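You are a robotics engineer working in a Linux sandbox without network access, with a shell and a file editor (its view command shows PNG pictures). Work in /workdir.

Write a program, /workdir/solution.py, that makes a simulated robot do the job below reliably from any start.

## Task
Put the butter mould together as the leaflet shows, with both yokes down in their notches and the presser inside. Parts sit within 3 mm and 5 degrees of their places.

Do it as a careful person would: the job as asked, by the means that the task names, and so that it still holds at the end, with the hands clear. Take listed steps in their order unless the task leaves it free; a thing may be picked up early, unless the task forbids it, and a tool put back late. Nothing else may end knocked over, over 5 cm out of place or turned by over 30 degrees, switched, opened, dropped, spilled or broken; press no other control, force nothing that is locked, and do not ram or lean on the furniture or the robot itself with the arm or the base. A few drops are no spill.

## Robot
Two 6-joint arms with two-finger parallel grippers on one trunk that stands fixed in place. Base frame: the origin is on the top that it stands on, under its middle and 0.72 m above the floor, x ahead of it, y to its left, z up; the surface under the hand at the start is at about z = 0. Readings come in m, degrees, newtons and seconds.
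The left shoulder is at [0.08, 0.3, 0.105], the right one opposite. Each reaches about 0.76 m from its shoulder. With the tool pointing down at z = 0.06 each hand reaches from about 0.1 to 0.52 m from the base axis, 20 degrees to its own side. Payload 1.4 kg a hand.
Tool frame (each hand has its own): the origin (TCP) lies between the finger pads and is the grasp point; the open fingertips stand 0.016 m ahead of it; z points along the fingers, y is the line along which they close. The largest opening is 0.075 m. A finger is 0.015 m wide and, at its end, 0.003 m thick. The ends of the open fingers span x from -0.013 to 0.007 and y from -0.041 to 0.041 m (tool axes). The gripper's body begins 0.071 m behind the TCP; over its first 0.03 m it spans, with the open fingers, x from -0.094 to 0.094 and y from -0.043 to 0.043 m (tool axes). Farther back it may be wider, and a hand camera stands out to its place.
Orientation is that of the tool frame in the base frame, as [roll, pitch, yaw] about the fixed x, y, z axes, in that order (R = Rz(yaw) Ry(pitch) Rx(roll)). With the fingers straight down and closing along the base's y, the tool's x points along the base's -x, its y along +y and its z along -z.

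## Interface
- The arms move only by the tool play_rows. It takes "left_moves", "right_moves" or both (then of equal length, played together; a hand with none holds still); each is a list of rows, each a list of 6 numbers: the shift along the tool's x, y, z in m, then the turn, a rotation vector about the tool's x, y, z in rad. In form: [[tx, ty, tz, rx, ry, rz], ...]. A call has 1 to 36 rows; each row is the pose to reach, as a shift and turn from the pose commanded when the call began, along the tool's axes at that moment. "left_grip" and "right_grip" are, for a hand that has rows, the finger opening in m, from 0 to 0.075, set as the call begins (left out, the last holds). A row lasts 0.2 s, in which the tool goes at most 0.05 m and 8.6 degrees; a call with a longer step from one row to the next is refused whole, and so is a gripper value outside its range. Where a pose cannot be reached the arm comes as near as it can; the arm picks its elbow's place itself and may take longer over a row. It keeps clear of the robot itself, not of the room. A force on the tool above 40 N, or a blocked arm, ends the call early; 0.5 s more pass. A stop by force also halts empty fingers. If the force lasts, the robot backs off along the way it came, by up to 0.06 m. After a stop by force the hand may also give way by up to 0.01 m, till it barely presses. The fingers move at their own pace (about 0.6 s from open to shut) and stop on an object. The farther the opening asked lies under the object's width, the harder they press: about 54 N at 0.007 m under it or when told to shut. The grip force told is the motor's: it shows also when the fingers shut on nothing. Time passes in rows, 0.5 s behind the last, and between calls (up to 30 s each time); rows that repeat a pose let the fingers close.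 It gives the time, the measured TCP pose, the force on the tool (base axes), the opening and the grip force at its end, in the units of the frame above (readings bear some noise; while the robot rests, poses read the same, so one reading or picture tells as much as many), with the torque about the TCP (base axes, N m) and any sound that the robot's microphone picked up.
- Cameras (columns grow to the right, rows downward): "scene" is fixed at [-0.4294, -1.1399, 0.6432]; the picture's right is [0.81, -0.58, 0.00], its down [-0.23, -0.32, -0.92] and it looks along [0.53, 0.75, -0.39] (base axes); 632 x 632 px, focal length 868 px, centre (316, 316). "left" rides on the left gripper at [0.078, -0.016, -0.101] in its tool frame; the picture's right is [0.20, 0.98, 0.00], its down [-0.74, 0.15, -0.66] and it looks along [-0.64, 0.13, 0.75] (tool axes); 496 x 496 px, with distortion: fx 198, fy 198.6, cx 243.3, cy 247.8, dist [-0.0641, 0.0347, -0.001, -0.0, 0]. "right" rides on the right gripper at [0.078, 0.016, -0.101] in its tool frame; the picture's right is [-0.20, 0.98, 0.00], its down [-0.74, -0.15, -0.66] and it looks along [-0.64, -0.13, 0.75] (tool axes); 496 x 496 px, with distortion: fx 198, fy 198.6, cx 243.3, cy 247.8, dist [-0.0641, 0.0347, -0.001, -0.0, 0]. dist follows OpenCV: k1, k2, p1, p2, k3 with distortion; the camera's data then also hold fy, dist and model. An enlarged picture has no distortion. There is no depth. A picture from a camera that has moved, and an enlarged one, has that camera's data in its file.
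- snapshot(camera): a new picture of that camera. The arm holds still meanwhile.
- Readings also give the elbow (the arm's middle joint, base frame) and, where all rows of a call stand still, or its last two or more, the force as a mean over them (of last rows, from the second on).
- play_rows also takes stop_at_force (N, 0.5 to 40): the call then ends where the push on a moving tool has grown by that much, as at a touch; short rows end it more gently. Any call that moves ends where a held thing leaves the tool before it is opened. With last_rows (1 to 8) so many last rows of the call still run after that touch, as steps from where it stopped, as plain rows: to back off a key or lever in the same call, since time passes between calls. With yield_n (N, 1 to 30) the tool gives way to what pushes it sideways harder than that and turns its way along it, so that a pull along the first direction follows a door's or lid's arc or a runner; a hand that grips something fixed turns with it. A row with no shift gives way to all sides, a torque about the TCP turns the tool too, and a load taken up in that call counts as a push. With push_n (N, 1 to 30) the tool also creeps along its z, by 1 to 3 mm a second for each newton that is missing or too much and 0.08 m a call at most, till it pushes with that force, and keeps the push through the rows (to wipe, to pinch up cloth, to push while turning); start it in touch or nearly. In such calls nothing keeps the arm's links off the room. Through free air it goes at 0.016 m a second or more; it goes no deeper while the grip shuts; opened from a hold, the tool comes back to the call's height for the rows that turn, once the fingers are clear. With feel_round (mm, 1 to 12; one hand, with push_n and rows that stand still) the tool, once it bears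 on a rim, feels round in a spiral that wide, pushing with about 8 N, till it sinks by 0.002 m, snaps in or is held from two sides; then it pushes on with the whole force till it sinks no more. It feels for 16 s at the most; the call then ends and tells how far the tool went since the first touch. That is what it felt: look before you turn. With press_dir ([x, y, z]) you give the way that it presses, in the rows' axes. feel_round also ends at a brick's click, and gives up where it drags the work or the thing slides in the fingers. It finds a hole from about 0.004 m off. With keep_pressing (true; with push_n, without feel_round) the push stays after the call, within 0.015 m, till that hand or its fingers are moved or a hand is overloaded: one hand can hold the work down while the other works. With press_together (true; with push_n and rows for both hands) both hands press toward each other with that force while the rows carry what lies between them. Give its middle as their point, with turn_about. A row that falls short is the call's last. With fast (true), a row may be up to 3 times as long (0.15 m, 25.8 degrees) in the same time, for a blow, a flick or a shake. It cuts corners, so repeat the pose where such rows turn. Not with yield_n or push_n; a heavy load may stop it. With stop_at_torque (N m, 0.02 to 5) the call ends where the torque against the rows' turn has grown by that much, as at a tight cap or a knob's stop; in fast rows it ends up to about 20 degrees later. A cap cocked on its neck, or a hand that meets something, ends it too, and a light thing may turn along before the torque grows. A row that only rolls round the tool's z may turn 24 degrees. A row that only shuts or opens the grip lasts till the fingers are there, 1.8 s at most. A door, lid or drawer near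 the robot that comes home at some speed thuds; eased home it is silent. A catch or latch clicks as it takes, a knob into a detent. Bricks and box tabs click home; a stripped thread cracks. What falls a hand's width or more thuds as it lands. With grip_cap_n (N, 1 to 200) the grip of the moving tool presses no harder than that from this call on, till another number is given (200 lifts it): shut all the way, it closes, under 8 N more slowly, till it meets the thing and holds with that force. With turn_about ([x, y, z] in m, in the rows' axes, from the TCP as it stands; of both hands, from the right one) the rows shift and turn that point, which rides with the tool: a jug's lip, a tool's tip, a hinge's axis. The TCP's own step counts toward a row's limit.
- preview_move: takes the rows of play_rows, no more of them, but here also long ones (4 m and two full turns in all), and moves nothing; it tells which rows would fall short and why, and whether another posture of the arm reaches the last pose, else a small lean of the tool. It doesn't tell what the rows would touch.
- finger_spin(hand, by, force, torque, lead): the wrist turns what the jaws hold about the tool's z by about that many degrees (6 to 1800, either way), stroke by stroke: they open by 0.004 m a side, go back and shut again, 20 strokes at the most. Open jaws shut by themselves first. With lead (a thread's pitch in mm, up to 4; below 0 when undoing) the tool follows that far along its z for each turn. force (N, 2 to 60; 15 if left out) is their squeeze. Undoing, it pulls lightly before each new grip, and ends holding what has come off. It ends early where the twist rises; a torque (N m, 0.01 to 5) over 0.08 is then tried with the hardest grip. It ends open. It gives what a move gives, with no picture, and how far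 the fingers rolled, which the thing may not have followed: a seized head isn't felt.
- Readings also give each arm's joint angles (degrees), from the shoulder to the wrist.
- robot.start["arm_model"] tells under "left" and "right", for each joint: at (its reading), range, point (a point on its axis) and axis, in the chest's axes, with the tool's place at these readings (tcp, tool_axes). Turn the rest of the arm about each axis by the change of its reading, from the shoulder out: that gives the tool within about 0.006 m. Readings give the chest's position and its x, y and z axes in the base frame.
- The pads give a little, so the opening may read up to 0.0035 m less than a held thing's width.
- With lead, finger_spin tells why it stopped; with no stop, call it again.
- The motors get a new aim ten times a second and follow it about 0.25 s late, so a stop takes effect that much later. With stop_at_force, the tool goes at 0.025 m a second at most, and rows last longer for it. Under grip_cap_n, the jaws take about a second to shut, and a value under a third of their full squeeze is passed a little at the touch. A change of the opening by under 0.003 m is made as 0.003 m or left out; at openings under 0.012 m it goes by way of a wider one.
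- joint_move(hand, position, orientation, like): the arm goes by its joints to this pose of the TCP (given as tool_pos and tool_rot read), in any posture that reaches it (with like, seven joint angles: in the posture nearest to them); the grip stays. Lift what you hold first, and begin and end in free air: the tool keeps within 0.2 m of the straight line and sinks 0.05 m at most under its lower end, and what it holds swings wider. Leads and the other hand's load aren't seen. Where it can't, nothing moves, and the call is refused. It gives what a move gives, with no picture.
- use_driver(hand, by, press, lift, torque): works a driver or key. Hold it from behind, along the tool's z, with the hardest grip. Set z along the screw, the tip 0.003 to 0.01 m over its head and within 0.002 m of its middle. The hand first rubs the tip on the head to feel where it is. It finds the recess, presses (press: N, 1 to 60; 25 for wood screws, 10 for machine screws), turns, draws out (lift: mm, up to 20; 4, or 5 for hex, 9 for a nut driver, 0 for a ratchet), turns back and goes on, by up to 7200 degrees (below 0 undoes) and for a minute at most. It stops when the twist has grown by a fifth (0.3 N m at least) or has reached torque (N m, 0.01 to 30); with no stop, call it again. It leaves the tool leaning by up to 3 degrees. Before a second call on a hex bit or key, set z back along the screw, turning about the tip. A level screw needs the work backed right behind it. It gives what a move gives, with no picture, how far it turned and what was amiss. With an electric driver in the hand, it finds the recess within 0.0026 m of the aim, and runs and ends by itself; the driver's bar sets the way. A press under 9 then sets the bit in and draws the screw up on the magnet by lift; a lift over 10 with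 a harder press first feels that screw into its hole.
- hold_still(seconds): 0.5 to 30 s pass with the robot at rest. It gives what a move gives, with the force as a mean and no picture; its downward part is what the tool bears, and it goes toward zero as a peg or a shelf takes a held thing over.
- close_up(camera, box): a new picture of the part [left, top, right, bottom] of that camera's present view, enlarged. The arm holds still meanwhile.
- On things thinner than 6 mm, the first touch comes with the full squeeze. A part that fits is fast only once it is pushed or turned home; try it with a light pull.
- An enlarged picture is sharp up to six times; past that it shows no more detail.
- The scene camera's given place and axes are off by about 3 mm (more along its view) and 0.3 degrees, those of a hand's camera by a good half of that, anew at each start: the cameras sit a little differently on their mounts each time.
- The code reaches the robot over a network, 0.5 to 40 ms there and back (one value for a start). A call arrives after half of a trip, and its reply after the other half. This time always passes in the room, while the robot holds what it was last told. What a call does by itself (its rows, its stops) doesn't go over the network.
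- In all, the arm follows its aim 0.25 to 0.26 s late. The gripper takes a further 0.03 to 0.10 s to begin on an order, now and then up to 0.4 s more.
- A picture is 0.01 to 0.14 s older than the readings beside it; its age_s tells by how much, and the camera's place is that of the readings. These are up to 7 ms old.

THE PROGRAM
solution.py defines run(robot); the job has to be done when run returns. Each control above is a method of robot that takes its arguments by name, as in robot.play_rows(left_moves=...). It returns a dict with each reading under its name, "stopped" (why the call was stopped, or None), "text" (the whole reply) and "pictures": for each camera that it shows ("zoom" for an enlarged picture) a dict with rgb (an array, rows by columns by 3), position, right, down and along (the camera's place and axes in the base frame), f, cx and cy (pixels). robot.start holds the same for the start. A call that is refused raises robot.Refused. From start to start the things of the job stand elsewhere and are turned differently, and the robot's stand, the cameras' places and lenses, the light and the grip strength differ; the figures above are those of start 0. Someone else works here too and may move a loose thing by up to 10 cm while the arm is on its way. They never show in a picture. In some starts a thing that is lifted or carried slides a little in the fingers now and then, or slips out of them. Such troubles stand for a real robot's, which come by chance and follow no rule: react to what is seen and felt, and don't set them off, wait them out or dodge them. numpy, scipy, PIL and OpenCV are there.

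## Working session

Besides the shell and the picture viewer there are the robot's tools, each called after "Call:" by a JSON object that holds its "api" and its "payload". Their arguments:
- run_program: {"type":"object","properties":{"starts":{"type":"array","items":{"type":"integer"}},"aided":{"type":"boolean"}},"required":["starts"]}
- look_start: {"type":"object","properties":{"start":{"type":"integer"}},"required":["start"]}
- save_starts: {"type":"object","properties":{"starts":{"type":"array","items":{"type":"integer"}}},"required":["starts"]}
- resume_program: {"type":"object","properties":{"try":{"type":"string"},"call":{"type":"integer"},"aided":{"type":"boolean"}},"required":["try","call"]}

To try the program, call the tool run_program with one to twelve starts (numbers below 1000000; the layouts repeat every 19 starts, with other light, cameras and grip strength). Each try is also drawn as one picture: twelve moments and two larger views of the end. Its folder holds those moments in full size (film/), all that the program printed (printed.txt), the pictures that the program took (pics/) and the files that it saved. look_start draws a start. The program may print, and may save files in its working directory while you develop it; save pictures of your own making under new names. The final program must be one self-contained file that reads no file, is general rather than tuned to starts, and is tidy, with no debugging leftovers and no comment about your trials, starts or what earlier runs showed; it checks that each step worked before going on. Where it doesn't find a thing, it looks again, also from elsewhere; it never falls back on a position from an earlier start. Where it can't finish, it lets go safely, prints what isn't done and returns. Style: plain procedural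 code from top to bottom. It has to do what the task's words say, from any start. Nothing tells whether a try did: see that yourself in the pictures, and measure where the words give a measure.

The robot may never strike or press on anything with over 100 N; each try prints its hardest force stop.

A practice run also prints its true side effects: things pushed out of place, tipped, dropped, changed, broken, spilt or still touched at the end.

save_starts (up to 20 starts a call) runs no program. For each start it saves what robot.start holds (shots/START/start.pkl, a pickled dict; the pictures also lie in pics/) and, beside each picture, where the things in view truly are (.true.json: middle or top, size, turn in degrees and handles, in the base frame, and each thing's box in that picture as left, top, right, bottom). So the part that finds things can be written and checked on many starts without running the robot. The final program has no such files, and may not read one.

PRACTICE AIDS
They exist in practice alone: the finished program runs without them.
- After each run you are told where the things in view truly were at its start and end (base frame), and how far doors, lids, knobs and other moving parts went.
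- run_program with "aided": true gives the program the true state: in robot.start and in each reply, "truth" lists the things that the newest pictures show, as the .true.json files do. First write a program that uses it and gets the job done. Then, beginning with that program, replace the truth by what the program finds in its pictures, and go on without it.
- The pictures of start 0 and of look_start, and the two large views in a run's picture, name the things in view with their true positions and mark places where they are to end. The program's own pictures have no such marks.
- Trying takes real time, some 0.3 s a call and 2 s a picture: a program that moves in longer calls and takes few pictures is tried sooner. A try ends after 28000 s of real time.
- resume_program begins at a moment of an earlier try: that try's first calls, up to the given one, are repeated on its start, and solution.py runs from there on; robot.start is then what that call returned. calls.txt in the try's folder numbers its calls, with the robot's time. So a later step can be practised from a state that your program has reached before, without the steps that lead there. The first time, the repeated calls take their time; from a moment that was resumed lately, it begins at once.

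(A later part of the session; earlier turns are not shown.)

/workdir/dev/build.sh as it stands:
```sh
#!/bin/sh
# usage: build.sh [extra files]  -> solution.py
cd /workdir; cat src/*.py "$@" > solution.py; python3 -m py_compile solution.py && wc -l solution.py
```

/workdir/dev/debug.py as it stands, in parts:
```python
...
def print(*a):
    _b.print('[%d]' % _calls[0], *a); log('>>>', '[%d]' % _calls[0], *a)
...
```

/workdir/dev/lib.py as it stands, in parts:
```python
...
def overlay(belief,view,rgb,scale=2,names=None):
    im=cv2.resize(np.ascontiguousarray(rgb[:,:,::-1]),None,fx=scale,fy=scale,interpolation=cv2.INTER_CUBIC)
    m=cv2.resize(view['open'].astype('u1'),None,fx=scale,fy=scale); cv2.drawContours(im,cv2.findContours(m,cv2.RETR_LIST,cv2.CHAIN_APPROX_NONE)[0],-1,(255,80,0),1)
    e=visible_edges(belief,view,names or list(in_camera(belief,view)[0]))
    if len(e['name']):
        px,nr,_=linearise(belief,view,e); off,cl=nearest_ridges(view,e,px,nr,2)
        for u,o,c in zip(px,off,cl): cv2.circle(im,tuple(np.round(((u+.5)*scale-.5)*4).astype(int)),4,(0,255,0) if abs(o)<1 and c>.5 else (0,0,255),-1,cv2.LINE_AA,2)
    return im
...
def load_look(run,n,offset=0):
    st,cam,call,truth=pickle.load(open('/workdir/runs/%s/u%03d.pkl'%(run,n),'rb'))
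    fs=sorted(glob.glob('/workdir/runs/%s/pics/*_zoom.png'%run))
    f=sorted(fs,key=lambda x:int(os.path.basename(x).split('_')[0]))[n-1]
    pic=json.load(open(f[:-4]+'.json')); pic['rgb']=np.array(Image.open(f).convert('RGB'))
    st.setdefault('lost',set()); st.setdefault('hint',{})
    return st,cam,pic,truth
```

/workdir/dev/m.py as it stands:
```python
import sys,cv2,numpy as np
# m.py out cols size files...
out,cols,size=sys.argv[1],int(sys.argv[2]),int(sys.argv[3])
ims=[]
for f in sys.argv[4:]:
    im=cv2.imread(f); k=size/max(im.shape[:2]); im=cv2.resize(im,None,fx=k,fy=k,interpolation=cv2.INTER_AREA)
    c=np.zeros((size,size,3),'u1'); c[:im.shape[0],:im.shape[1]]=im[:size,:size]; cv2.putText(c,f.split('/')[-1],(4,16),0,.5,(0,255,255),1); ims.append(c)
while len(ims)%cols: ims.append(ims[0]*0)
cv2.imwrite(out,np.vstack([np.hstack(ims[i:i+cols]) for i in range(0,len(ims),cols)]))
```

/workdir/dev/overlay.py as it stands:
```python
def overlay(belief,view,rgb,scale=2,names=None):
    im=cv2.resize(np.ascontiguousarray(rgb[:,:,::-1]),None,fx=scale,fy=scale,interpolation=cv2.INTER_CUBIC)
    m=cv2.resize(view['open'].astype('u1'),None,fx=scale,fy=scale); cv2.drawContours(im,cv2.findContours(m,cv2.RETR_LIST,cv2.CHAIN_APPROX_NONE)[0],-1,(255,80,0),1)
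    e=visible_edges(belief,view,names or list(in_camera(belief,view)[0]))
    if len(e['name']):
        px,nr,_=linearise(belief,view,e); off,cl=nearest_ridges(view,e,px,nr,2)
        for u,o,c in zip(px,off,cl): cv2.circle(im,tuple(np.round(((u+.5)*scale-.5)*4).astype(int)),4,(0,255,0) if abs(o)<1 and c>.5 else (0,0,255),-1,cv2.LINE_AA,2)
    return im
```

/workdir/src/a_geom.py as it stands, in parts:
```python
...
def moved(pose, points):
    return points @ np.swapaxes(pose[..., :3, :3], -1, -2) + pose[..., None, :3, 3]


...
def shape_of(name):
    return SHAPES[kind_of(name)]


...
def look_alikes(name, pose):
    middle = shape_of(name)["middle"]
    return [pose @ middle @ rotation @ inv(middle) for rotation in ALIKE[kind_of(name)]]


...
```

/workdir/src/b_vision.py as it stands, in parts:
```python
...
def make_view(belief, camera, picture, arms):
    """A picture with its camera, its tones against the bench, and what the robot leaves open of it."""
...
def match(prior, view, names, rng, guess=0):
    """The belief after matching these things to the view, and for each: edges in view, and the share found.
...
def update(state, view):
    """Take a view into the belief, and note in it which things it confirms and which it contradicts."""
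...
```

Call:
{"api": "run_program", "payload": {"starts": [1001,1002,1003,1004,1005,1006,1007,1008,1009,1010,1011,1012]}}

```text
start 1001: the program ran to its end; ended at 694 s after 360 calls; force stops 0; side effects: none; picture: runs/033_start1001/film.png
truly, at the start (base frame, m): carved mould base middle [0.317, 0.002, 0.011], turned 126.0 degrees; mould side middle [0.345, 0.268, 0.046], turned 0.0 degrees; mould end middle [0.325, -0.184, 0.046], turned -90.0 degrees; mould yoke middle [0.408, 0.413, 0.019], turned 63.0 degrees; mould side middle [0.345, 0.212, 0.046], turned 0.0 degrees; mould end middle [0.325, -0.236, 0.046], turned -90.0 degrees; mould yoke middle [0.247, 0.159, 0.019], turned 77.0 degrees; butter presser middle [0.389, -0.37, 0.05], turned -35.0 degrees; leaflet middle [0.652, -0.102, 0.133], turned -79.0 degrees; butter crock middle [0.695, -0.46, 0.045], turned -90.0 degrees; cream crock middle [0.685, 0.5, 0.075], turned -90.0 degrees
truly, at the end (base frame, m): carved mould base middle [0.316, 0.003, 0.011], turned 125.0 degrees; mould side middle [0.345, 0.024, 0.05], turned -55.0 degrees; mould end middle [0.281, 0.053, 0.05], turned -55.0 degrees; mould yoke middle [0.36, -0.061, 0.076], turned -56.0 degrees; mould side middle [0.286, -0.017, 0.05], turned 125.0 degrees; mould end middle [0.35, -0.047, 0.05], turned -56.0 degrees; mould yoke middle [0.271, 0.067, 0.076], turned -56.0 degrees; butter presser middle [0.315, 0.001, 0.072], turned -56.0 degrees
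Setback: end 1 faces the other way
The mould is put together.

start 1002: the program ran to its end; ended at 470 s after 255 calls; force stops 0; side effects: none; picture: runs/033_start1002/film.png
truly, at the start (base frame, m): carved mould base middle [0.27, -0.248, 0.011], turned -62.0 degrees; mould side middle [0.295, 0.018, 0.046], turned 0.0 degrees; mould end middle [0.275, -0.434, 0.046], turned -90.0 degrees; mould yoke middle [0.464, -0.013, 0.019], turned 41.0 degrees; mould side middle [0.295, -0.038, 0.046], turned 0.0 degrees; mould end middle [0.275, -0.486, 0.046], turned -90.0 degrees; mould yoke middle [0.24, 0.162, 0.019], turned -2.0 degrees; butter presser middle [0.286, -0.626, 0.05], turned 40.0 degrees; leaflet middle [0.576, -0.383, 0.133], turned -90.0 degrees; cream crock middle [0.635, 0.25, 0.075], turned -90.0 degrees
truly, at the end (base frame, m): carved mould base middle [0.271, -0.246, 0.011], turned -63.0 degrees; mould side middle [0.238, -0.263, 0.05], turned 117.0 degrees; mould end middle [0.297, -0.3, 0.05], turned -63.0 degrees; mould yoke middle [0.235, -0.177, 0.076], turned -63.0 degrees; mould side middle [0.303, -0.23, 0.05], turned -63.0 degrees; mould end middle [0.243, -0.193, 0.05], turned -63.0 degrees; mould yoke middle [0.306, -0.316, 0.076], turned -63.0 degrees; butter presser middle [0.27, -0.247, 0.072], turned 117.0 degrees
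The mould is put together.

start 1003: the program ran to its end; ended at 540 s after 274 calls; force stops 0; side effects: none; picture: runs/033_start1003/film.png
truly, at the start (base frame, m): carved mould base middle [0.28, -0.092, 0.011], turned 18.0 degrees; mould side middle [0.295, 0.118, 0.046], turned 0.0 degrees; mould end middle [0.275, -0.334, 0.046], turned -90.0 degrees; mould yoke middle [0.358, 0.193, 0.019], turned -100.0 degrees; mould side middle [0.295, 0.062, 0.046], turned 0.0 degrees; mould end middle [0.275, -0.386, 0.046], turned -90.0 degrees; mould yoke middle [0.164, 0.209, 0.019], turned 3.0 degrees; butter presser middle [0.192, -0.525, 0.05], turned -127.0 degrees; leaflet middle [0.589, -0.188, 0.133], turned -97.0 degrees; cream crock middle [0.635, 0.35, 0.075], turned -90.0 degrees; butter crock middle [0.645, -0.61, 0.045], turned -90.0 degrees
truly, at the end (base frame, m): carved mould base middle [0.28, -0.093, 0.011], turned 17.0 degrees; mould side middle [0.29, -0.128, 0.05], turned -163.0 degrees; mould end middle [0.223, -0.11, 0.05], turned 16.0 degrees; mould yoke middle [0.205, -0.115, 0.076], turned -163.0 degrees; mould side middle [0.27, -0.058, 0.05], turned 17.0 degrees; mould end middle [0.337, -0.076, 0.05], turned 17.0 degrees; mould yoke middle [0.354, -0.071, 0.076], turned 17.0 degrees; butter presser middle [0.279, -0.094, 0.072], turned 16.0 degrees
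Setback: end 2 is not seen where it should be
The mould is put together.

start 1004: the program ran to its end; ended at 849 s after 479 calls; force stops 0; side effects: none; picture: runs/033_start1004/film.png
truly, at the start (base frame, m): carved mould base middle [0.254, -0.126, 0.011], turned 70.0 degrees; mould side middle [0.345, 0.168, 0.046], turned 0.0 degrees; mould end middle [0.325, -0.284, 0.046], turned -90.0 degrees; mould yoke middle [0.287, 0.232, 0.019], turned 41.0 degrees; mould side middle [0.345, 0.112, 0.046], turned 0.0 degrees; mould end middle [0.325, -0.336, 0.046], turned -90.0 degrees; mould yoke middle [0.438, 0.356, 0.019], turned -101.0 degrees; butter presser middle [0.184, -0.429, 0.05], turned -102.0 degrees; leaflet middle [0.559, -0.221, 0.133], turned -72.0 degrees; cream crock middle [0.685, 0.4, 0.075], turned -90.0 degrees; butter crock middle [0.695, -0.56, 0.045], turned -90.0 degrees
truly, at the end (base frame, m): carved mould base middle [0.25, -0.125, 0.011], turned 70.0 degrees; mould side middle [0.216, -0.113, 0.05], turned 70.0 degrees; mould end middle [0.229, -0.182, 0.05], turned -110.0 degrees; mould yoke middle [0.223, -0.199, 0.076], turned -110.0 degrees; mould side middle [0.284, -0.138, 0.05], turned -110.0 degrees; mould end middle [0.27, -0.069, 0.05], turned -110.0 degrees; mould yoke middle [0.277, -0.052, 0.076], turned -110.0 degrees; butter presser middle [0.249, -0.126, 0.072], turned 70.0 degrees
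Setback: side 1 has left the fingers
Setback: yoke 1 did not go home
Setback: yoke 1 did not go home
Setback: yoke 1 did not go home
Setback: yoke 1 did not go home
Setback: yoke 1 did not go home
Setback: presser has left the fingers
The mould is put together.

start 1005: the program ran to its end; ended at 553 s after 296 calls; force stops 0; side effects: none; picture: runs/033_start1005/film.png
truly, at the start (base frame, m): carved mould base middle [0.388, -0.18, 0.011], turned -90.0 degrees; mould side middle [0.345, 0.068, 0.046], turned 0.0 degrees; mould end middle [0.325, -0.384, 0.046], turned -90.0 degrees; mould yoke middle [0.141, 0.16, 0.019], turned 30.0 degrees; mould side middle [0.345, 0.012, 0.046], turned 0.0 degrees; mould end middle [0.325, -0.436, 0.046], turned -90.0 degrees; mould yoke middle [0.393, 0.306, 0.019], turned -176.0 degrees; butter presser middle [0.296, -0.609, 0.05], turned -2.0 degrees; leaflet middle [0.623, -0.203, 0.133], turned -86.0 degrees; cream crock middle [0.685, 0.3, 0.075], turned -90.0 degrees
truly, at the end (base frame, m): carved mould base middle [0.386, -0.182, 0.011], turned -91.0 degrees; mould side middle [0.421, -0.183, 0.05], turned -91.0 degrees; mould end middle [0.386, -0.122, 0.05], turned -91.0 degrees; mould yoke middle [0.386, -0.104, 0.076], turned -91.0 degrees; mould side middle [0.349, -0.181, 0.05], turned 89.0 degrees; mould end middle [0.385, -0.242, 0.05], turned -91.0 degrees; mould yoke middle [0.384, -0.26, 0.076], turned -91.0 degrees; butter presser middle [0.385, -0.183, 0.072], turned 89.0 degrees
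The mould is put together.

start 1006: the program ran to its end; ended at 457 s after 243 calls; force stops 0; side effects: none; picture: runs/033_start1006/film.png
truly, at the start (base frame, m): carved mould base middle [0.24, -0.111, 0.011], turned 148.0 degrees; mould side middle [0.345, 0.168, 0.046], turned 0.0 degrees; mould end middle [0.325, -0.284, 0.046], turned -90.0 degrees; mould yoke middle [0.438, -0.097, 0.019], turned -175.0 degrees; mould side middle [0.345, 0.112, 0.046], turned 0.0 degrees; mould end middle [0.325, -0.336, 0.046], turned -90.0 degrees; mould yoke middle [0.277, 0.319, 0.019], turned -28.0 degrees; butter presser middle [0.197, -0.433, 0.05], turned 39.0 degrees; leaflet middle [0.625, -0.122, 0.133], turned -75.0 degrees; cream crock middle [0.685, 0.4, 0.075], turned -90.0 degrees; butter crock middle [0.695, -0.56, 0.045], turned -90.0 degrees
truly, at the end (base frame, m): carved mould base middle [0.237, -0.108, 0.011], turned 149.0 degrees; mould side middle [0.255, -0.077, 0.05], turned -31.0 degrees; mould end middle [0.185, -0.077, 0.05], turned -31.0 degrees; mould yoke middle [0.17, -0.068, 0.076], turned 149.0 degrees; mould side middle [0.218, -0.139, 0.05], turned 149.0 degrees; mould end middle [0.288, -0.139, 0.05], turned -31.0 degrees; mould yoke middle [0.303, -0.148, 0.076], turned 149.0 degrees; butter presser middle [0.237, -0.108, 0.072], turned 149.0 degrees
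The mould is put together.

start 1007: the program ran to its end; ended at 700 s after 369 calls; force stops 0; side effects: none; picture: runs/033_start1007/film.png
truly, at the start (base frame, m): carved mould base middle [0.352, -0.102, 0.011], turned 51.0 degrees; mould side middle [0.295, 0.118, 0.046], turned 0.0 degrees; mould end middle [0.275, -0.334, 0.046], turned -90.0 degrees; mould yoke middle [0.455, 0.16, 0.019], turned -36.0 degrees; mould side middle [0.295, 0.062, 0.046], turned 0.0 degrees; mould end middle [0.275, -0.386, 0.046], turned -90.0 degrees; mould yoke middle [0.257, 0.264, 0.019], turned 98.0 degrees; butter presser middle [0.248, -0.505, 0.05], turned 112.0 degrees; leaflet middle [0.608, -0.203, 0.133], turned -96.0 degrees; cream crock middle [0.635, 0.35, 0.075], turned -90.0 degrees; butter crock middle [0.645, -0.61, 0.045], turned -90.0 degrees
truly, at the end (base frame, m): carved mould base middle [0.35, -0.102, 0.011], turned 51.0 degrees; mould side middle [0.379, -0.125, 0.05], turned -129.0 degrees; mould end middle [0.388, -0.054, 0.05], turned -129.0 degrees; mould yoke middle [0.399, -0.041, 0.076], turned -129.0 degrees; mould side middle [0.322, -0.079, 0.05], turned 51.0 degrees; mould end middle [0.312, -0.149, 0.05], turned -129.0 degrees; mould yoke middle [0.301, -0.163, 0.076], turned -129.0 degrees; butter presser middle [0.35, -0.103, 0.072], turned -129.0 degrees
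Setback: side 1 is not seen where it should be
Setback: side 1 did not go home
Setback: side 1 is not seen where it should be
Setback: side 1 is not seen where it should be
Setback: side 1 is not seen where it should be
The mould is put together.

start 1008: the program ran to its end; ended at 511 s after 269 calls; force stops 0; side effects: none; picture: runs/033_start1008/film.png
truly, at the start (base frame, m): carved mould base middle [0.379, 0.052, 0.011], turned -180.0 degrees; mould side middle [0.345, 0.268, 0.046], turned 0.0 degrees; mould end middle [0.325, -0.184, 0.046], turned -90.0 degrees; mould yoke middle [0.325, 0.373, 0.019], turned -76.0 degrees; mould side middle [0.345, 0.212, 0.046], turned 0.0 degrees; mould end middle [0.325, -0.236, 0.046], turned -90.0 degrees; mould yoke middle [0.148, 0.054, 0.019], turned 87.0 degrees; butter presser middle [0.412, -0.105, 0.05], turned 25.0 degrees; butter crock middle [0.695, -0.46, 0.045], turned -90.0 degrees; leaflet middle [0.669, 0.058, 0.133], turned -88.0 degrees; cream crock middle [0.685, 0.5, 0.075], turned -90.0 degrees
truly, at the end (base frame, m): carved mould base middle [0.38, 0.05, 0.011], turned 179.0 degrees; mould side middle [0.38, 0.085, 0.05], turned -1.0 degrees; mould end middle [0.44, 0.048, 0.05], turned -1.0 degrees; mould yoke middle [0.301, 0.051, 0.076], turned 179.0 degrees; mould side middle [0.379, 0.013, 0.05], turned 179.0 degrees; mould end middle [0.32, 0.051, 0.05], turned -1.0 degrees; mould yoke middle [0.457, 0.048, 0.076], turned 179.0 degrees; butter presser middle [0.379, 0.048, 0.072], turned -1.0 degrees
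The mould is put together.

start 1009: the program ran to its end; ended at 475 s after 260 calls; force stops 0; side effects: none; picture: runs/033_start1009/film.png
truly, at the start (base frame, m): carved mould base middle [0.299, -0.201, 0.011], turned -135.0 degrees; mould side middle [0.345, 0.118, 0.046], turned 0.0 degrees; mould end middle [0.325, -0.334, 0.046], turned -90.0 degrees; mould yoke middle [0.168, 0.181, 0.019], turned 124.0 degrees; mould side middle [0.345, 0.062, 0.046], turned 0.0 degrees; mould end middle [0.325, -0.386, 0.046], turned -90.0 degrees; mould yoke middle [0.349, -0.02, 0.019], turned -122.0 degrees; butter presser middle [0.303, -0.484, 0.05], turned -167.0 degrees; leaflet middle [0.58, -0.271, 0.133], turned -84.0 degrees; cream crock middle [0.685, 0.35, 0.075], turned -90.0 degrees; butter crock middle [0.695, -0.61, 0.045], turned -90.0 degrees
truly, at the end (base frame, m): carved mould base middle [0.302, -0.2, 0.011], turned -135.0 degrees; mould side middle [0.327, -0.226, 0.05], turned -135.0 degrees; mould end middle [0.344, -0.158, 0.05], turned -135.0 degrees; mould yoke middle [0.246, -0.255, 0.076], turned 44.0 degrees; mould side middle [0.276, -0.175, 0.05], turned 45.0 degrees; mould end middle [0.258, -0.242, 0.05], turned -135.0 degrees; mould yoke middle [0.357, -0.145, 0.076], turned -135.0 degrees; butter presser middle [0.301, -0.202, 0.072], turned -135.0 degrees
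The mould is put together.

start 1010: the program ran to its end; ended at 527 s after 292 calls; force stops 0; side effects: none; picture: runs/033_start1010/film.png
truly, at the start (base frame, m): carved mould base middle [0.278, -0.187, 0.011], turned -140.0 degrees; mould side middle [0.345, 0.018, 0.046], turned 0.0 degrees; mould end middle [0.325, -0.434, 0.046], turned -90.0 degrees; mould yoke middle [0.314, 0.086, 0.019], turned -107.0 degrees; mould side middle [0.345, -0.038, 0.046], turned 0.0 degrees; mould end middle [0.325, -0.486, 0.046], turned -90.0 degrees; mould yoke middle [0.486, 0.122, 0.019], turned -144.0 degrees; butter presser middle [0.53, -0.467, 0.05], turned 65.0 degrees; cream crock middle [0.685, 0.25, 0.075], turned -90.0 degrees
truly, at the end (base frame, m): carved mould base middle [0.278, -0.186, 0.011], turned -141.0 degrees; mould side middle [0.301, -0.214, 0.05], turned -141.0 degrees; mould end middle [0.325, -0.149, 0.05], turned -141.0 degrees; mould yoke middle [0.338, -0.137, 0.076], turned -141.0 degrees; mould side middle [0.255, -0.158, 0.05], turned 39.0 degrees; mould end middle [0.231, -0.224, 0.05], turned -141.0 degrees; mould yoke middle [0.217, -0.235, 0.076], turned 39.0 degrees; butter presser middle [0.277, -0.187, 0.072], turned 39.0 degrees
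The mould is put together.

start 1011: the program ran to its end; ended at 498 s after 274 calls; force stops 0; side effects: none; picture: runs/033_start1011/film.png
truly, at the start (base frame, m): carved mould base middle [0.34, -0.151, 0.011], turned -122.0 degrees; mould side middle [0.295, 0.068, 0.046], turned 0.0 degrees; mould end middle [0.275, -0.384, 0.046], turned -90.0 degrees; mould yoke middle [0.274, 0.156, 0.019], turned 98.0 degrees; mould side middle [0.295, 0.012, 0.046], turned 0.0 degrees; mould end middle [0.275, -0.436, 0.046], turned -90.0 degrees; mould yoke middle [0.265, 0.275, 0.019], turned 53.0 degrees; butter presser middle [0.431, -0.403, 0.05], turned 112.0 degrees; leaflet middle [0.62, -0.19, 0.133], turned -94.0 degrees; cream crock middle [0.635, 0.3, 0.075], turned -90.0 degrees; butter crock middle [0.645, -0.66, 0.045], turned -90.0 degrees
truly, at the end (base frame, m): carved mould base middle [0.339, -0.149, 0.011], turned -123.0 degrees; mould side middle [0.369, -0.169, 0.05], turned -123.0 degrees; mould end middle [0.306, -0.199, 0.05], turned -123.0 degrees; mould yoke middle [0.382, -0.083, 0.076], turned 57.0 degrees; mould side middle [0.309, -0.129, 0.05], turned 57.0 degrees; mould end middle [0.372, -0.098, 0.05], turned -123.0 degrees; mould yoke middle [0.296, -0.214, 0.076], turned -123.0 degrees; butter presser middle [0.338, -0.149, 0.072], turned 57.0 degrees
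Setback: yoke 2 did not go home
The mould is put together.

start 1012: the program ran to its end; ended at 541 s after 301 calls; force stops 0; side effects: none; picture: runs/033_start1012/film.png
truly, at the start (base frame, m): carved mould base middle [0.236, 0.029, 0.011], turned 15.0 degrees; mould side middle [0.345, 0.268, 0.046], turned 0.0 degrees; mould end middle [0.325, -0.184, 0.046], turned -90.0 degrees; mould yoke middle [0.213, 0.345, 0.019], turned 89.0 degrees; mould side middle [0.345, 0.212, 0.046], turned 0.0 degrees; mould end middle [0.325, -0.236, 0.046], turned -90.0 degrees; mould yoke middle [0.444, -0.033, 0.019], turned -179.0 degrees; butter presser middle [0.237, -0.408, 0.05], turned 47.0 degrees; leaflet middle [0.615, 0.016, 0.133], turned -97.0 degrees; butter crock middle [0.695, -0.46, 0.045], turned -90.0 degrees; cream crock middle [0.685, 0.5, 0.075], turned -90.0 degrees
truly, at the end (base frame, m): carved mould base middle [0.234, 0.031, 0.011], turned 14.0 degrees; mould side middle [0.243, -0.005, 0.05], turned -166.0 degrees; mould end middle [0.292, 0.045, 0.05], turned 14.0 degrees; mould yoke middle [0.31, 0.049, 0.076], turned -166.0 degrees; mould side middle [0.225, 0.065, 0.05], turned 14.0 degrees; mould end middle [0.176, 0.016, 0.05], turned 14.0 degrees; mould yoke middle [0.158, 0.012, 0.076], turned -166.0 degrees; butter presser middle [0.233, 0.029, 0.072], turned -166.0 degrees
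Setback: side 1 did not go home
The mould is put together.
```

```bash
cd /workdir; cp solution.py dev/solution_033.py; md5sum solution.py; ls runs/033_start1004 | head; ls runs/033_start1004/pics | wc -l; ls runs/033_start1004/pics | tail -4; cat runs/033_start1004/printed.txt | head -20
```

```text
e46c08acbd7516fcbc6c570b673cce5a  solution.py
calls.txt
film
film.png
pics
printed.txt
solution.py
298
526_zoom.json
526_zoom.png
528_zoom.json
528_zoom.png
Setback: side 1 has left the fingers
Setback: yoke 1 did not go home
Setback: yoke 1 did not go home
Setback: yoke 1 did not go home
Setback: yoke 1 did not go home
Setback: yoke 1 did not go home
Setback: presser has left the fingers
The mould is put together.
```

View /workdir/runs/033_start1004/film.png

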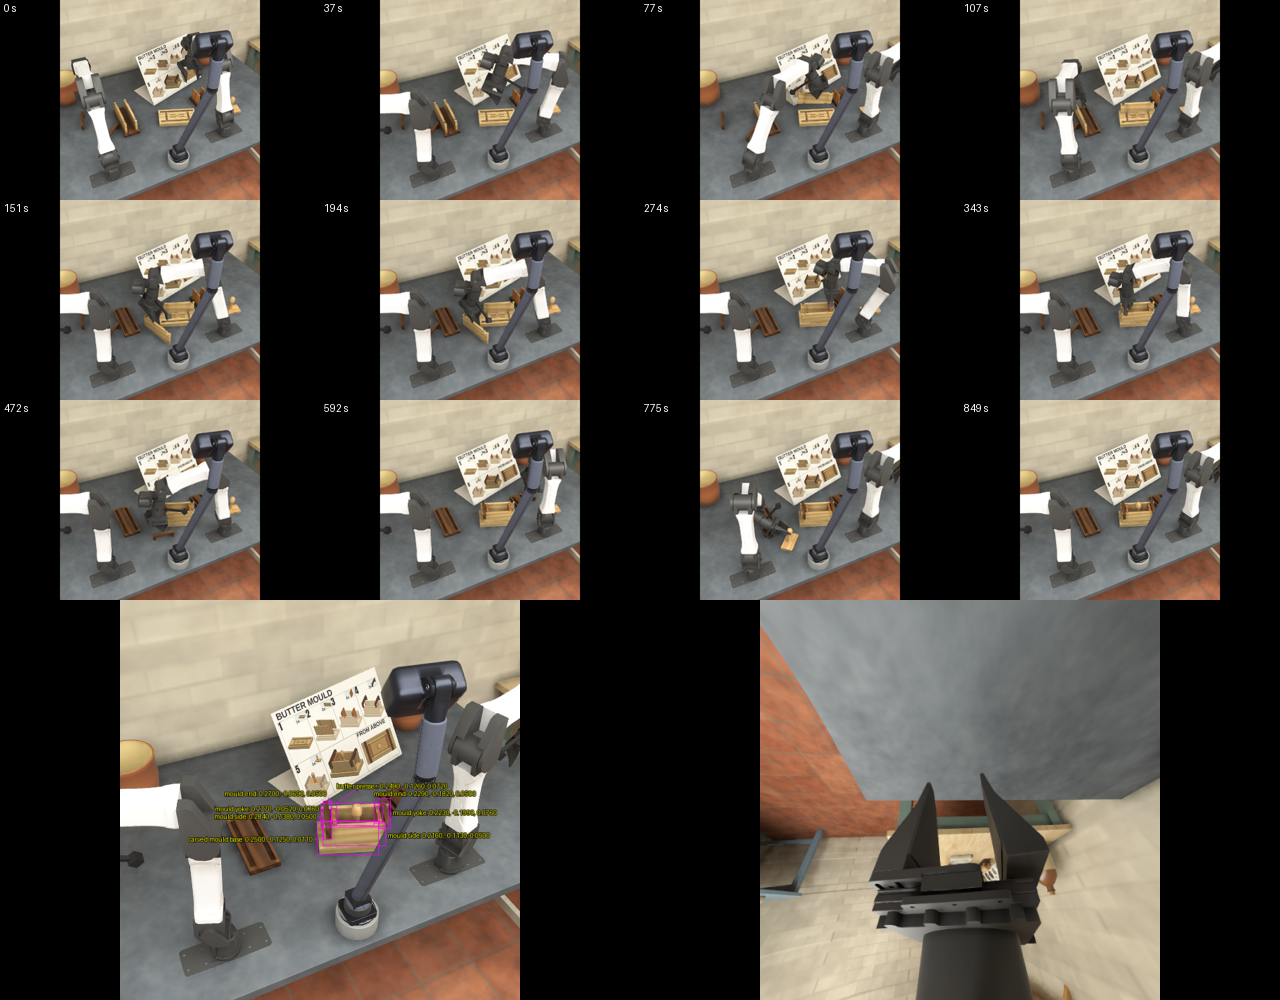

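```bash
cd /workdir; cat > dev/measure.py <<'E'
import sys,numpy as np
# one line a try: start, then x y z yaw of base, side, end, yoke, side, end, yoke, presser (mm, degrees)
for l in sys.stdin:
    v=np.array(l.split(),float); P=v[1:].reshape(8,4); b=P[0]; a=np.radians(b[3]); R=np.array([[np.cos(a),np.sin(a)],[-np.sin(a),np.cos(a)]])
    want=[(0,36,50),(60,0,50),(78,0,76)]*2+[(0,0,72)]
    loc=(P[1:,:2]-b[:2])@R.T
    e=np.c_[np.abs(loc),P[1:,2]]-want; yaw=np.abs((P[1:,3]-b[3]+90)%180-90)
    opposite=all(loc[i]@loc[i+3]<0 for i in range(3))
    inward=all((abs((P[1+i,3]-b[3]+180)%360-180)<90)==(loc[i,1]>0) for i in (0,3))
    print(int(v[0]),'worst %.1f mm, %d deg'%(np.linalg.norm(e,axis=1).max(),yaw.max()),'opposite',opposite,'housings inward',inward)
E
python3 dev/measure.py <<'E'
1001 316 3 11 125 345 24 50 -55 281 53 50 -55 360 -61 76 -56 286 -17 50 125 350 -47 50 -56 271 67 76 -56 315 1 72 -56
1002 271 -246 11 -63 238 -263 50 117 297 -300 50 -63 235 -177 76 -63 303 -230 50 -63 243 -193 50 -63 306 -316 76 -63 270 -247 72 117
1003 280 -93 11 17 290 -128 50 -163 223 -110 50 16 205 -115 76 -163 270 -58 50 17 337 -76 50 17 354 -71 76 17 279 -94 72 16
1004 250 -125 11 70 216 -113 50 70 229 -182 50 -110 223 -199 76 -110 284 -138 50 -110 270 -69 50 -110 277 -52 76 -110 249 -126 72 70
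1005 386 -182 11 -91 421 -183 50 -91 386 -122 50 -91 386 -104 76 -91 349 -181 50 89 385 -242 50 -91 384 -260 76 -91 385 -183 72 89
1006 237 -108 11 149 255 -77 50 -31 185 -77 50 -31 170 -68 76 149 218 -139 50 149 288 -139 50 -31 303 -148 76 149 237 -108 72 149
1007 350 -102 11 51 379 -125 50 -129 388 -54 50 -129 399 -41 76 -129 322 -79 50 51 312 -149 50 -129 301 -163 76 -129 350 -103 72 -129
1008 380 50 11 179 380 85 50 -1 440 48 50 -1 301 51 76 179 379 13 50 179 320 51 50 -1 457 48 76 179 379 48 72 -1
1009 302 -200 11 -135 327 -226 50 -135 344 -158 50 -135 246 -255 76 44 276 -175 50 45 258 -242 50 -135 357 -145 76 -135 301 -202 72 -135
1010 278 -186 11 -141 301 -214 50 -141 325 -149 50 -141 338 -137 76 -141 255 -158 50 39 231 -224 50 -141 217 -235 76 39 277 -187 72 39
1011 339 -149 11 -123 369 -169 50 -123 306 -199 50 -123 382 -83 76 57 309 -129 50 57 372 -98 50 -123 296 -214 76 -123 338 -149 72 57
1012 234 31 11 14 243 -5 50 -166 292 45 50 14 310 49 76 -166 225 65 50 14 176 16 50 14 158 12 76 -166 233 29 72 -166
E
dev/build.sh dev/debug.py
```

```text
1001 worst 2.2 mm, 1 deg opposite True housings inward True
1002 worst 1.4 mm, 0 deg opposite True housings inward True
1003 worst 1.4 mm, 1 deg opposite True housings inward True
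1004 worst 1.4 mm, 0 deg opposite True housings inward True
1005 worst 1.4 mm, 0 deg opposite True housings inward True
1006 worst 0.9 mm, 0 deg opposite True housings inward True
1007 worst 1.4 mm, 0 deg opposite True housings inward True
1008 worst 2.2 mm, 0 deg opposite True housings inward True
1009 worst 2.2 mm, 1 deg opposite True housings inward True
1010 worst 1.4 mm, 0 deg opposite True housings inward True
1011 worst 1.0 mm, 0 deg opposite True housings inward True
1012 worst 2.2 mm, 0 deg opposite True housings inward True
2253 solution.py
```

Call:
{"api": "run_program", "payload": {"starts": [1004,1007,1001], "aided": true}}

```text
start 1004: the program ran to its end; ended at 543 s after 301 calls; force stops 0; side effects: none; picture: runs/034_start1004/film.png
truly, at the start (base frame, m): carved mould base middle [0.254, -0.126, 0.011], turned 70.0 degrees; mould side middle [0.345, 0.168, 0.046], turned 0.0 degrees; mould end middle [0.325, -0.284, 0.046], turned -90.0 degrees; mould yoke middle [0.287, 0.232, 0.019], turned 41.0 degrees; mould side middle [0.345, 0.112, 0.046], turned 0.0 degrees; mould end middle [0.325, -0.336, 0.046], turned -90.0 degrees; mould yoke middle [0.438, 0.356, 0.019], turned -101.0 degrees; butter presser middle [0.184, -0.429, 0.05], turned -102.0 degrees; leaflet middle [0.559, -0.221, 0.133], turned -72.0 degrees; cream crock middle [0.685, 0.4, 0.075], turned -90.0 degrees; butter crock middle [0.695, -0.56, 0.045], turned -90.0 degrees
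truly, at the end (base frame, m): carved mould base middle [0.249, -0.126, 0.011], turned 70.0 degrees; mould side middle [0.215, -0.114, 0.05], turned 70.0 degrees; mould end middle [0.227, -0.183, 0.05], turned -110.0 degrees; mould yoke middle [0.221, -0.2, 0.076], turned -110.0 degrees; mould side middle [0.282, -0.139, 0.05], turned -110.0 degrees; mould end middle [0.269, -0.07, 0.05], turned -110.0 degrees; mould yoke middle [0.276, -0.054, 0.076], turned -111.0 degrees; butter presser middle [0.248, -0.127, 0.072], turned -110.0 degrees
[301] The mould is put together.

start 1007: the program ran to its end; ended at 585 s after 305 calls; force stops 0; side effects: none; picture: runs/034_start1007/film.png
truly, at the start (base frame, m): carved mould base middle [0.352, -0.102, 0.011], turned 51.0 degrees; mould side middle [0.295, 0.118, 0.046], turned 0.0 degrees; mould end middle [0.275, -0.334, 0.046], turned -90.0 degrees; mould yoke middle [0.455, 0.16, 0.019], turned -36.0 degrees; mould side middle [0.295, 0.062, 0.046], turned 0.0 degrees; mould end middle [0.275, -0.386, 0.046], turned -90.0 degrees; mould yoke middle [0.257, 0.264, 0.019], turned 98.0 degrees; butter presser middle [0.248, -0.505, 0.05], turned 112.0 degrees; leaflet middle [0.608, -0.203, 0.133], turned -96.0 degrees; cream crock middle [0.635, 0.35, 0.075], turned -90.0 degrees; butter crock middle [0.645, -0.61, 0.045], turned -90.0 degrees
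truly, at the end (base frame, m): carved mould base middle [0.351, -0.101, 0.011], turned 51.0 degrees; mould side middle [0.379, -0.124, 0.05], turned -129.0 degrees; mould end middle [0.388, -0.054, 0.05], turned -129.0 degrees; mould yoke middle [0.399, -0.04, 0.076], turned -129.0 degrees; mould side middle [0.323, -0.078, 0.05], turned 51.0 degrees; mould end middle [0.313, -0.148, 0.05], turned -129.0 degrees; mould yoke middle [0.302, -0.162, 0.076], turned -129.0 degrees; butter presser middle [0.35, -0.102, 0.072], turned -129.0 degrees
[239] Setback: yoke 1 did not go home
[257] Setback: yoke 1 did not go home
[305] The mould is put together.

start 1001: the program ran to its end; ended at 606 s after 308 calls; force stops 0; side effects: none; picture: runs/034_start1001/film.png
truly, at the start (base frame, m): carved mould base middle [0.317, 0.002, 0.011], turned 126.0 degrees; mould side middle [0.345, 0.268, 0.046], turned 0.0 degrees; mould end middle [0.325, -0.184, 0.046], turned -90.0 degrees; mould yoke middle [0.408, 0.413, 0.019], turned 63.0 degrees; mould side middle [0.345, 0.212, 0.046], turned 0.0 degrees; mould end middle [0.325, -0.236, 0.046], turned -90.0 degrees; mould yoke middle [0.247, 0.159, 0.019], turned 77.0 degrees; butter presser middle [0.389, -0.37, 0.05], turned -35.0 degrees; leaflet middle [0.652, -0.102, 0.133], turned -79.0 degrees; butter crock middle [0.695, -0.46, 0.045], turned -90.0 degrees; cream crock middle [0.685, 0.5, 0.075], turned -90.0 degrees
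truly, at the end (base frame, m): carved mould base middle [0.315, 0.003, 0.011], turned 124.0 degrees; mould side middle [0.345, 0.024, 0.05], turned -56.0 degrees; mould end middle [0.281, 0.053, 0.05], turned -56.0 degrees; mould yoke middle [0.359, -0.061, 0.076], turned -56.0 degrees; mould side middle [0.285, -0.017, 0.05], turned 124.0 degrees; mould end middle [0.349, -0.046, 0.05], turned -56.0 degrees; mould yoke middle [0.271, 0.067, 0.076], turned 124.0 degrees; butter presser middle [0.315, 0.002, 0.072], turned -56.0 degrees
[106] Setback: end 1 faces the other way
[201] Setback: yoke 2 did not go home
[308] The mould is put together.
```

```bash
cd /workdir; cp dev/solution_033.py solution.py; sed -n '/TAKE yoke 1/,/TAKE presser/p' runs/034_start1007/log.txt | sed 's/ F .*//' | cut -c1-150 | grep -v "^  look.*scene" | tail -52; echo ======; grep -n -B6 -A22 "faces the other" runs/034_start1001/log.txt | cut -c1-150 | grep -v " led \| hover "
```

```text
TAKE yoke 1 left call 189 [ 0.  0. 44.] [ 0.  0. -1.]
  look 67 c191 left   
  look 68 c194 left   
  look 69 c199 left yoke1:68/0.91  
STAND yoke 1 call 201
  look 70 c203 left base:89/0.54 yoke1:68/0.90   ERR yoke1[ 2 -2  1]
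  look 71 c210 left base:81/0.53  
TAKE yoke 1 right call 213 [ 0.   0.  44.4] [-0.1  0.  -1. ]
  look 73 c216 right   
  look 74 c220 right   
  look 75 c225 right yoke1:72/0.94   ERR yoke1[ 2 -2  1]
 fit yoke 1 call 227 right (1, 1) hold [-0.2  1.6 46. ]
  look 76 c229 right base:214/0.81 yoke1:71/1.00   ERR yoke1[-3  2 -2]
  look 78 c234 right base:219/0.86 end2:54/0.41 yoke1:71/0.99   ERR yoke1[-3  1 -2]
      hover [ 5.4 -6.6 42.3] [ 0.3 11.2  0.1]
      led [-0.9  2.2  7.1] [-7.3  0.1 -0.2]
      led [0.3 4.9 5.4] [-0.3  0.   0.3]
  look 79 c238 right base:205/0.87 end2:53/0.49 yoke1:66/0.97   ERR yoke1[-2  1 -2]
      end [-1.7  4.9  6.1] [-0.6  0.1  0.1]
  base moved [-0.4 -0.1] 0.2 q [ 24.   2. 106.  69.   7.  64.]
>>> [239] Setback: yoke 1 did not go home
 fit yoke 1 call 241 right (1, 1) hold [-0.   1.6 46.4]
  look 81 c244 right base:241/0.73 yoke1:67/0.69   ERR yoke1[-1 -1 -3]
   SHIFTED yoke 1 held [ 2.9  0.1  5.2  0.3 -2.7  0. ]
   SHIFTED yoke 1 held [-2.4 -0.  -3.7 -0.   2.   0. ]
  look 83 c249 right base:231/0.63 yoke1:67/0.66  
  look 84 c251 right base:234/0.75 yoke1:68/0.61  
      hover [ 5.6 -6.3 41.9] [-0.2 11.2 -0.3]
      led [0.8 8.4 6.3] [-6.6 -0.   0.7]
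      led [ 1.7 10.7  4.6] [-0.   0.5  0.5]
  look 85 c256 right base:270/0.70 end2:28/0.54 yoke1:72/0.72  
   SHIFTED yoke 1 held [ 0.4 -0.1  2.9  0.2  1.   0.1]
      end [0.9 9.9 9.9] [-0.6 -0.4  0.6]
  base moved [ 0.  -0.2] 0.2 q [  32.   -1.  109.   76.   -9. -108.]
>>> [257] Setback: yoke 1 did not go home
 fit yoke 1 call 259 right (-1, 1) hold [-0.9  2.  43.2]
  look 87 c262 right base:252/0.68 end2:24/0.42 yoke1:71/0.94  
      hover [ 5.1 -5.5 41.6] [ 0.  10.8  0.1]
      led [ 1.7 -1.4  7. ] [-7.8 -0.5 -0. ]
      led [1.3 0.3 0.4] [ 0.2  0.2 -0.3]
  look 89 c268 right base:197/0.72 yoke1:64/1.00  
      end [ 1.6 -0.1  1.2] [ 0.1  0.3 -0.1]
  base moved [0.1 0. ] -0.2 q [ 24.   3. 106.  68.   6.  64.]
  look 91 c273 right base:239/0.73 end2:44/0.57  
TAKE presser right call 274 [ 0.  0. 75.] [ 0.3  0.  -1. ]
======
49-      end [ 0.1 -0.1 -0.8] [-0.   0.  -0.1] F 
50-  base moved [-2.2 -1.7] -1.1 q [45. 19. 97. 64. -1. 98.]
51-  look 33 c103 right base:220/0.80  
52-  look 34 c104 scene base:274/0.96 siderack:16/0.56 endrack:50/0.54  
53-TAKE end 1 right call 104 [ 0.  0. 54.] [ 0.3  0.  -1. ]
54-  look 35 c106 right base:127/0.94  
55:>>> [106] Setback: end 1 faces the other way
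56-TAKE end 2 right call 106 [ 0.  0. 54.] [ 0.3  0.  -1. ]
57-  look 36 c108 right base:131/0.86   ERR end1-tilt0/91
58-  look 37 c110 right base:108/0.94   ERR end1-tilt0/91
59-  look 38 c115 right base:123/0.89 end2:56/0.93   ERR end1-tilt0/91
60- fit end 2 call 117 right (1, 1) hold [ 0.8 -0.7 53.2]
61-  look 39 c119 right base:325/0.95 end2:56/0.80 yoke1:21/0.00   ERR end1-tilt0/91 end2[-1  1 -3]
62-   sought end 1 near [ 336.1 -181.7   45.3] 3.5s
63-  look 40 c120 scene base:294/0.96 end1:75/0.46 LOST ['end 1']  ERR end2[-1  1 -3]
64-   sought end 1 near [ 336.1 -181.7   45.3] 1.5s
65-  look 41 c122 right base:328/0.94 end2:56/0.82 LOST ['end 1'] 
68-   sought end 1 near [ 336.1 -181.7   45.3] 2.2s
69-  look 42 c125 right base:222/1.00 end1:32/0.09 end2:39/0.64 LOST ['end 1']  ERR side2-tilt3/2
70-   FOUND end 1 [ 328.3 -184.8   46.4] up [  0.    0.1 -10. ] 3.4s
71-  look 43 c126 scene base:245/0.95 endrack:58/0.48 end1:88/0.44 end2:38/0.87   ERR end1-tilt0/180 side2-tilt3/3
72-      leans -0.4 2.7
74-  look 44 c128 right base:231/0.98 end2:40/0.62   ERR end1-tilt0/179
75-  look 45 c129 scene base:248/0.96 end2:38/0.79   ERR end1-tilt0/179
76-      leans -0.3 0.4
```

```bash
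cd /workdir; grep -B22 "yoke 2 did not" runs/034_start1001/log.txt | sed 's/ F .*//' | cut -c1-150 | grep -v "^  look.*scene"; echo; for f in runs/02[78]_*/log.txt runs/03*/log.txt; do grep -B4 "yoke . did not go" $f | grep "  end \[" | sed "s|^|$f|; s/ F.*//"; done; cat runs/02[78]_*/log.txt runs/03*/log.txt | grep -c " fit yoke"
```

```text
      led [-1.   1.1  0.4] [-0.1 -0.  -0. ]
      led [-1.3  0.  -0.4] [-0.3  0.1 -0. ]
  look 59 c174 right base:149/0.99  
      end [-0.7 -0.5  1.3] [-0.5 -0.6 -0. ]
  base moved [ 0.  -0.3] -0.2 q [59. 23. 90. 45. 10. 21.]
  look 61 c179 right base:215/0.96 end1:64/0.53  
TAKE yoke 2 left call 180 [ 0.  0. 44.] [ 0.  0. -1.]
  look 63 c183 left base:154/0.98 end1:33/0.48  
  look 64 c186 left base:112/1.00  
  look 65 c190 left base:177/0.97 yoke2:69/0.84   ERR yoke2[ 3  1 -1]
 fit yoke 2 call 192 left (-1, 1) hold [ 0.7 -2.2 42.5]
  look 66 c194 left base:153/0.88 yoke2:68/0.56  
      hover [ 6.3 -6.6 42.6] [-0.2 11.   0.1]
      led [0.7 0.3 7.3] [-7.9 -0.1  0.5]
      led [1.8 3.  5.9] [-0.5 -0.2  0.6]
  look 68 c200 left base:230/0.51 yoke2:60/0.68  
      end [1.2 2.9 9.1] [-0.9 -0.5  0.5]
  base moved [-0. -0.] -0.1 q [-53.   8. 101.  73.   4.  92.]
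>>> [201] Setback: yoke 2 did not go home

runs/028_start52/log.txt      end [ 2.2 -2.9  8.6] [ 0.7 -0.5 -0.3]
runs/028_start52/log.txt      end [ 1.6 -2.   8.1] [ 0.7 -0.7 -0.8]
runs/030_start61/log.txt      end [-0.9 14.4  8.7] [ 0.2 -1.2 -0.1]
runs/031_start70/log.txt      end [-2.  10.3  7. ] [ 0.4 -0.  -0.5]
runs/034_start1001/log.txt      end [1.2 2.9 9.1] [-0.9 -0.5  0.5]
runs/034_start1007/log.txt      end [-1.7  4.9  6.1] [-0.6  0.1  0.1]
runs/034_start1007/log.txt      end [0.9 9.9 9.9] [-0.6 -0.4  0.6]
107
```

```bash
cd /workdir; cat > dev/t_a.py <<'E'
exec(open('/workdir/dev/lib.py').read())
st,cam,pic,truth=load_look('034_start1001',35); view=make_view(st['belief'],cam,pic,st['arms']); update(st,view); name='end 1'; fs=[]
for pose in [st['belief']['pose'][name]]+look_alikes(name,st['belief']['pose'][name]):
    t=copy.deepcopy(st['belief']); t['pose'][name]=pose
    b,seen=match(t,view,[name],st['rng']); print(seen, (b['pose'][name]@shape_of(name)['middle'])[:3,3]*1e3, moved(b['pose'][name],shape_of(name)['skin'])[:,2].min()*1e3)
    f='/workdir/dev/f%d.png'%len(fs); cv2.imwrite(f,overlay(b,view,pic['rgb'],2)[100:700,200:800]); fs.append(f)
print([t['centre'] for t in truth if ' end' in t['name']])
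os.system('python3 /workdir/dev/m.py /workdir/dev/a.png 2 600 '+' '.join(fs))
E
python3 dev/t_a.py; cat dev/x_endtest.py | head -50; grep -h "faces the other\|lies in another" runs/0[23]*/log.txt | sed 's/.*Setback: //' | sort | uniq -c
```

```text
{'end 1': (np.int64(80), np.float64(0.6823529411764706))} [ 328.54 -183.96   45.52] 8.002291275534246
{'end 1': (np.int64(84), np.float64(0.8571428571428571))} [ 328.56 -183.77   45.97] 12.525844428831208
[[0.325, -0.184, 0.046], [0.325, -0.236, 0.046]]

def run(robot):
    state = undump(robot, '/workdir/runs/011_start2/fit109.pkl'); arm = state['arms']['right']; name = arm['load']
    choices, costs = fitting_costs(state, arm, name, inv(state["belief"]["pose"][name])[None], 1 * DEG)
    order = [i for i in np.argsort(costs[:, 0]) if np.isfinite(costs[i, 0])]
    global way_of, STEPWISE
    w0 = way_of; rng = np.random.default_rng(1); STEPWISE = True
    for k in range(9):
        err = at(rng.normal() * 1, rng.normal() * 1.5) @ turn(z=rng.normal() * 1) if k > 2 else at()
        way_of = lambda kind, mirror, every=False: (lambda p, f: (err @ p, f))(*w0(kind, mirror, every))
        STEPWISE = False
        try:
            fit(state, arm, *choices[order[k % len(order)]]); print('ok', twist_of(err)[[0, 1, 5]] * [1e3, 1e3, 57])
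        except Setback as s: print('setback', s, twist_of(err)[[0, 1, 5]] * [1e3, 1e3, 57])
        withdraw(state, arm)
      1 end 1 faces the other way
      1 side 1 faces the other way
      1 side 2 faces the other way
      1 yoke 1 lies in another way
      1 yoke 2 lies in another way
```

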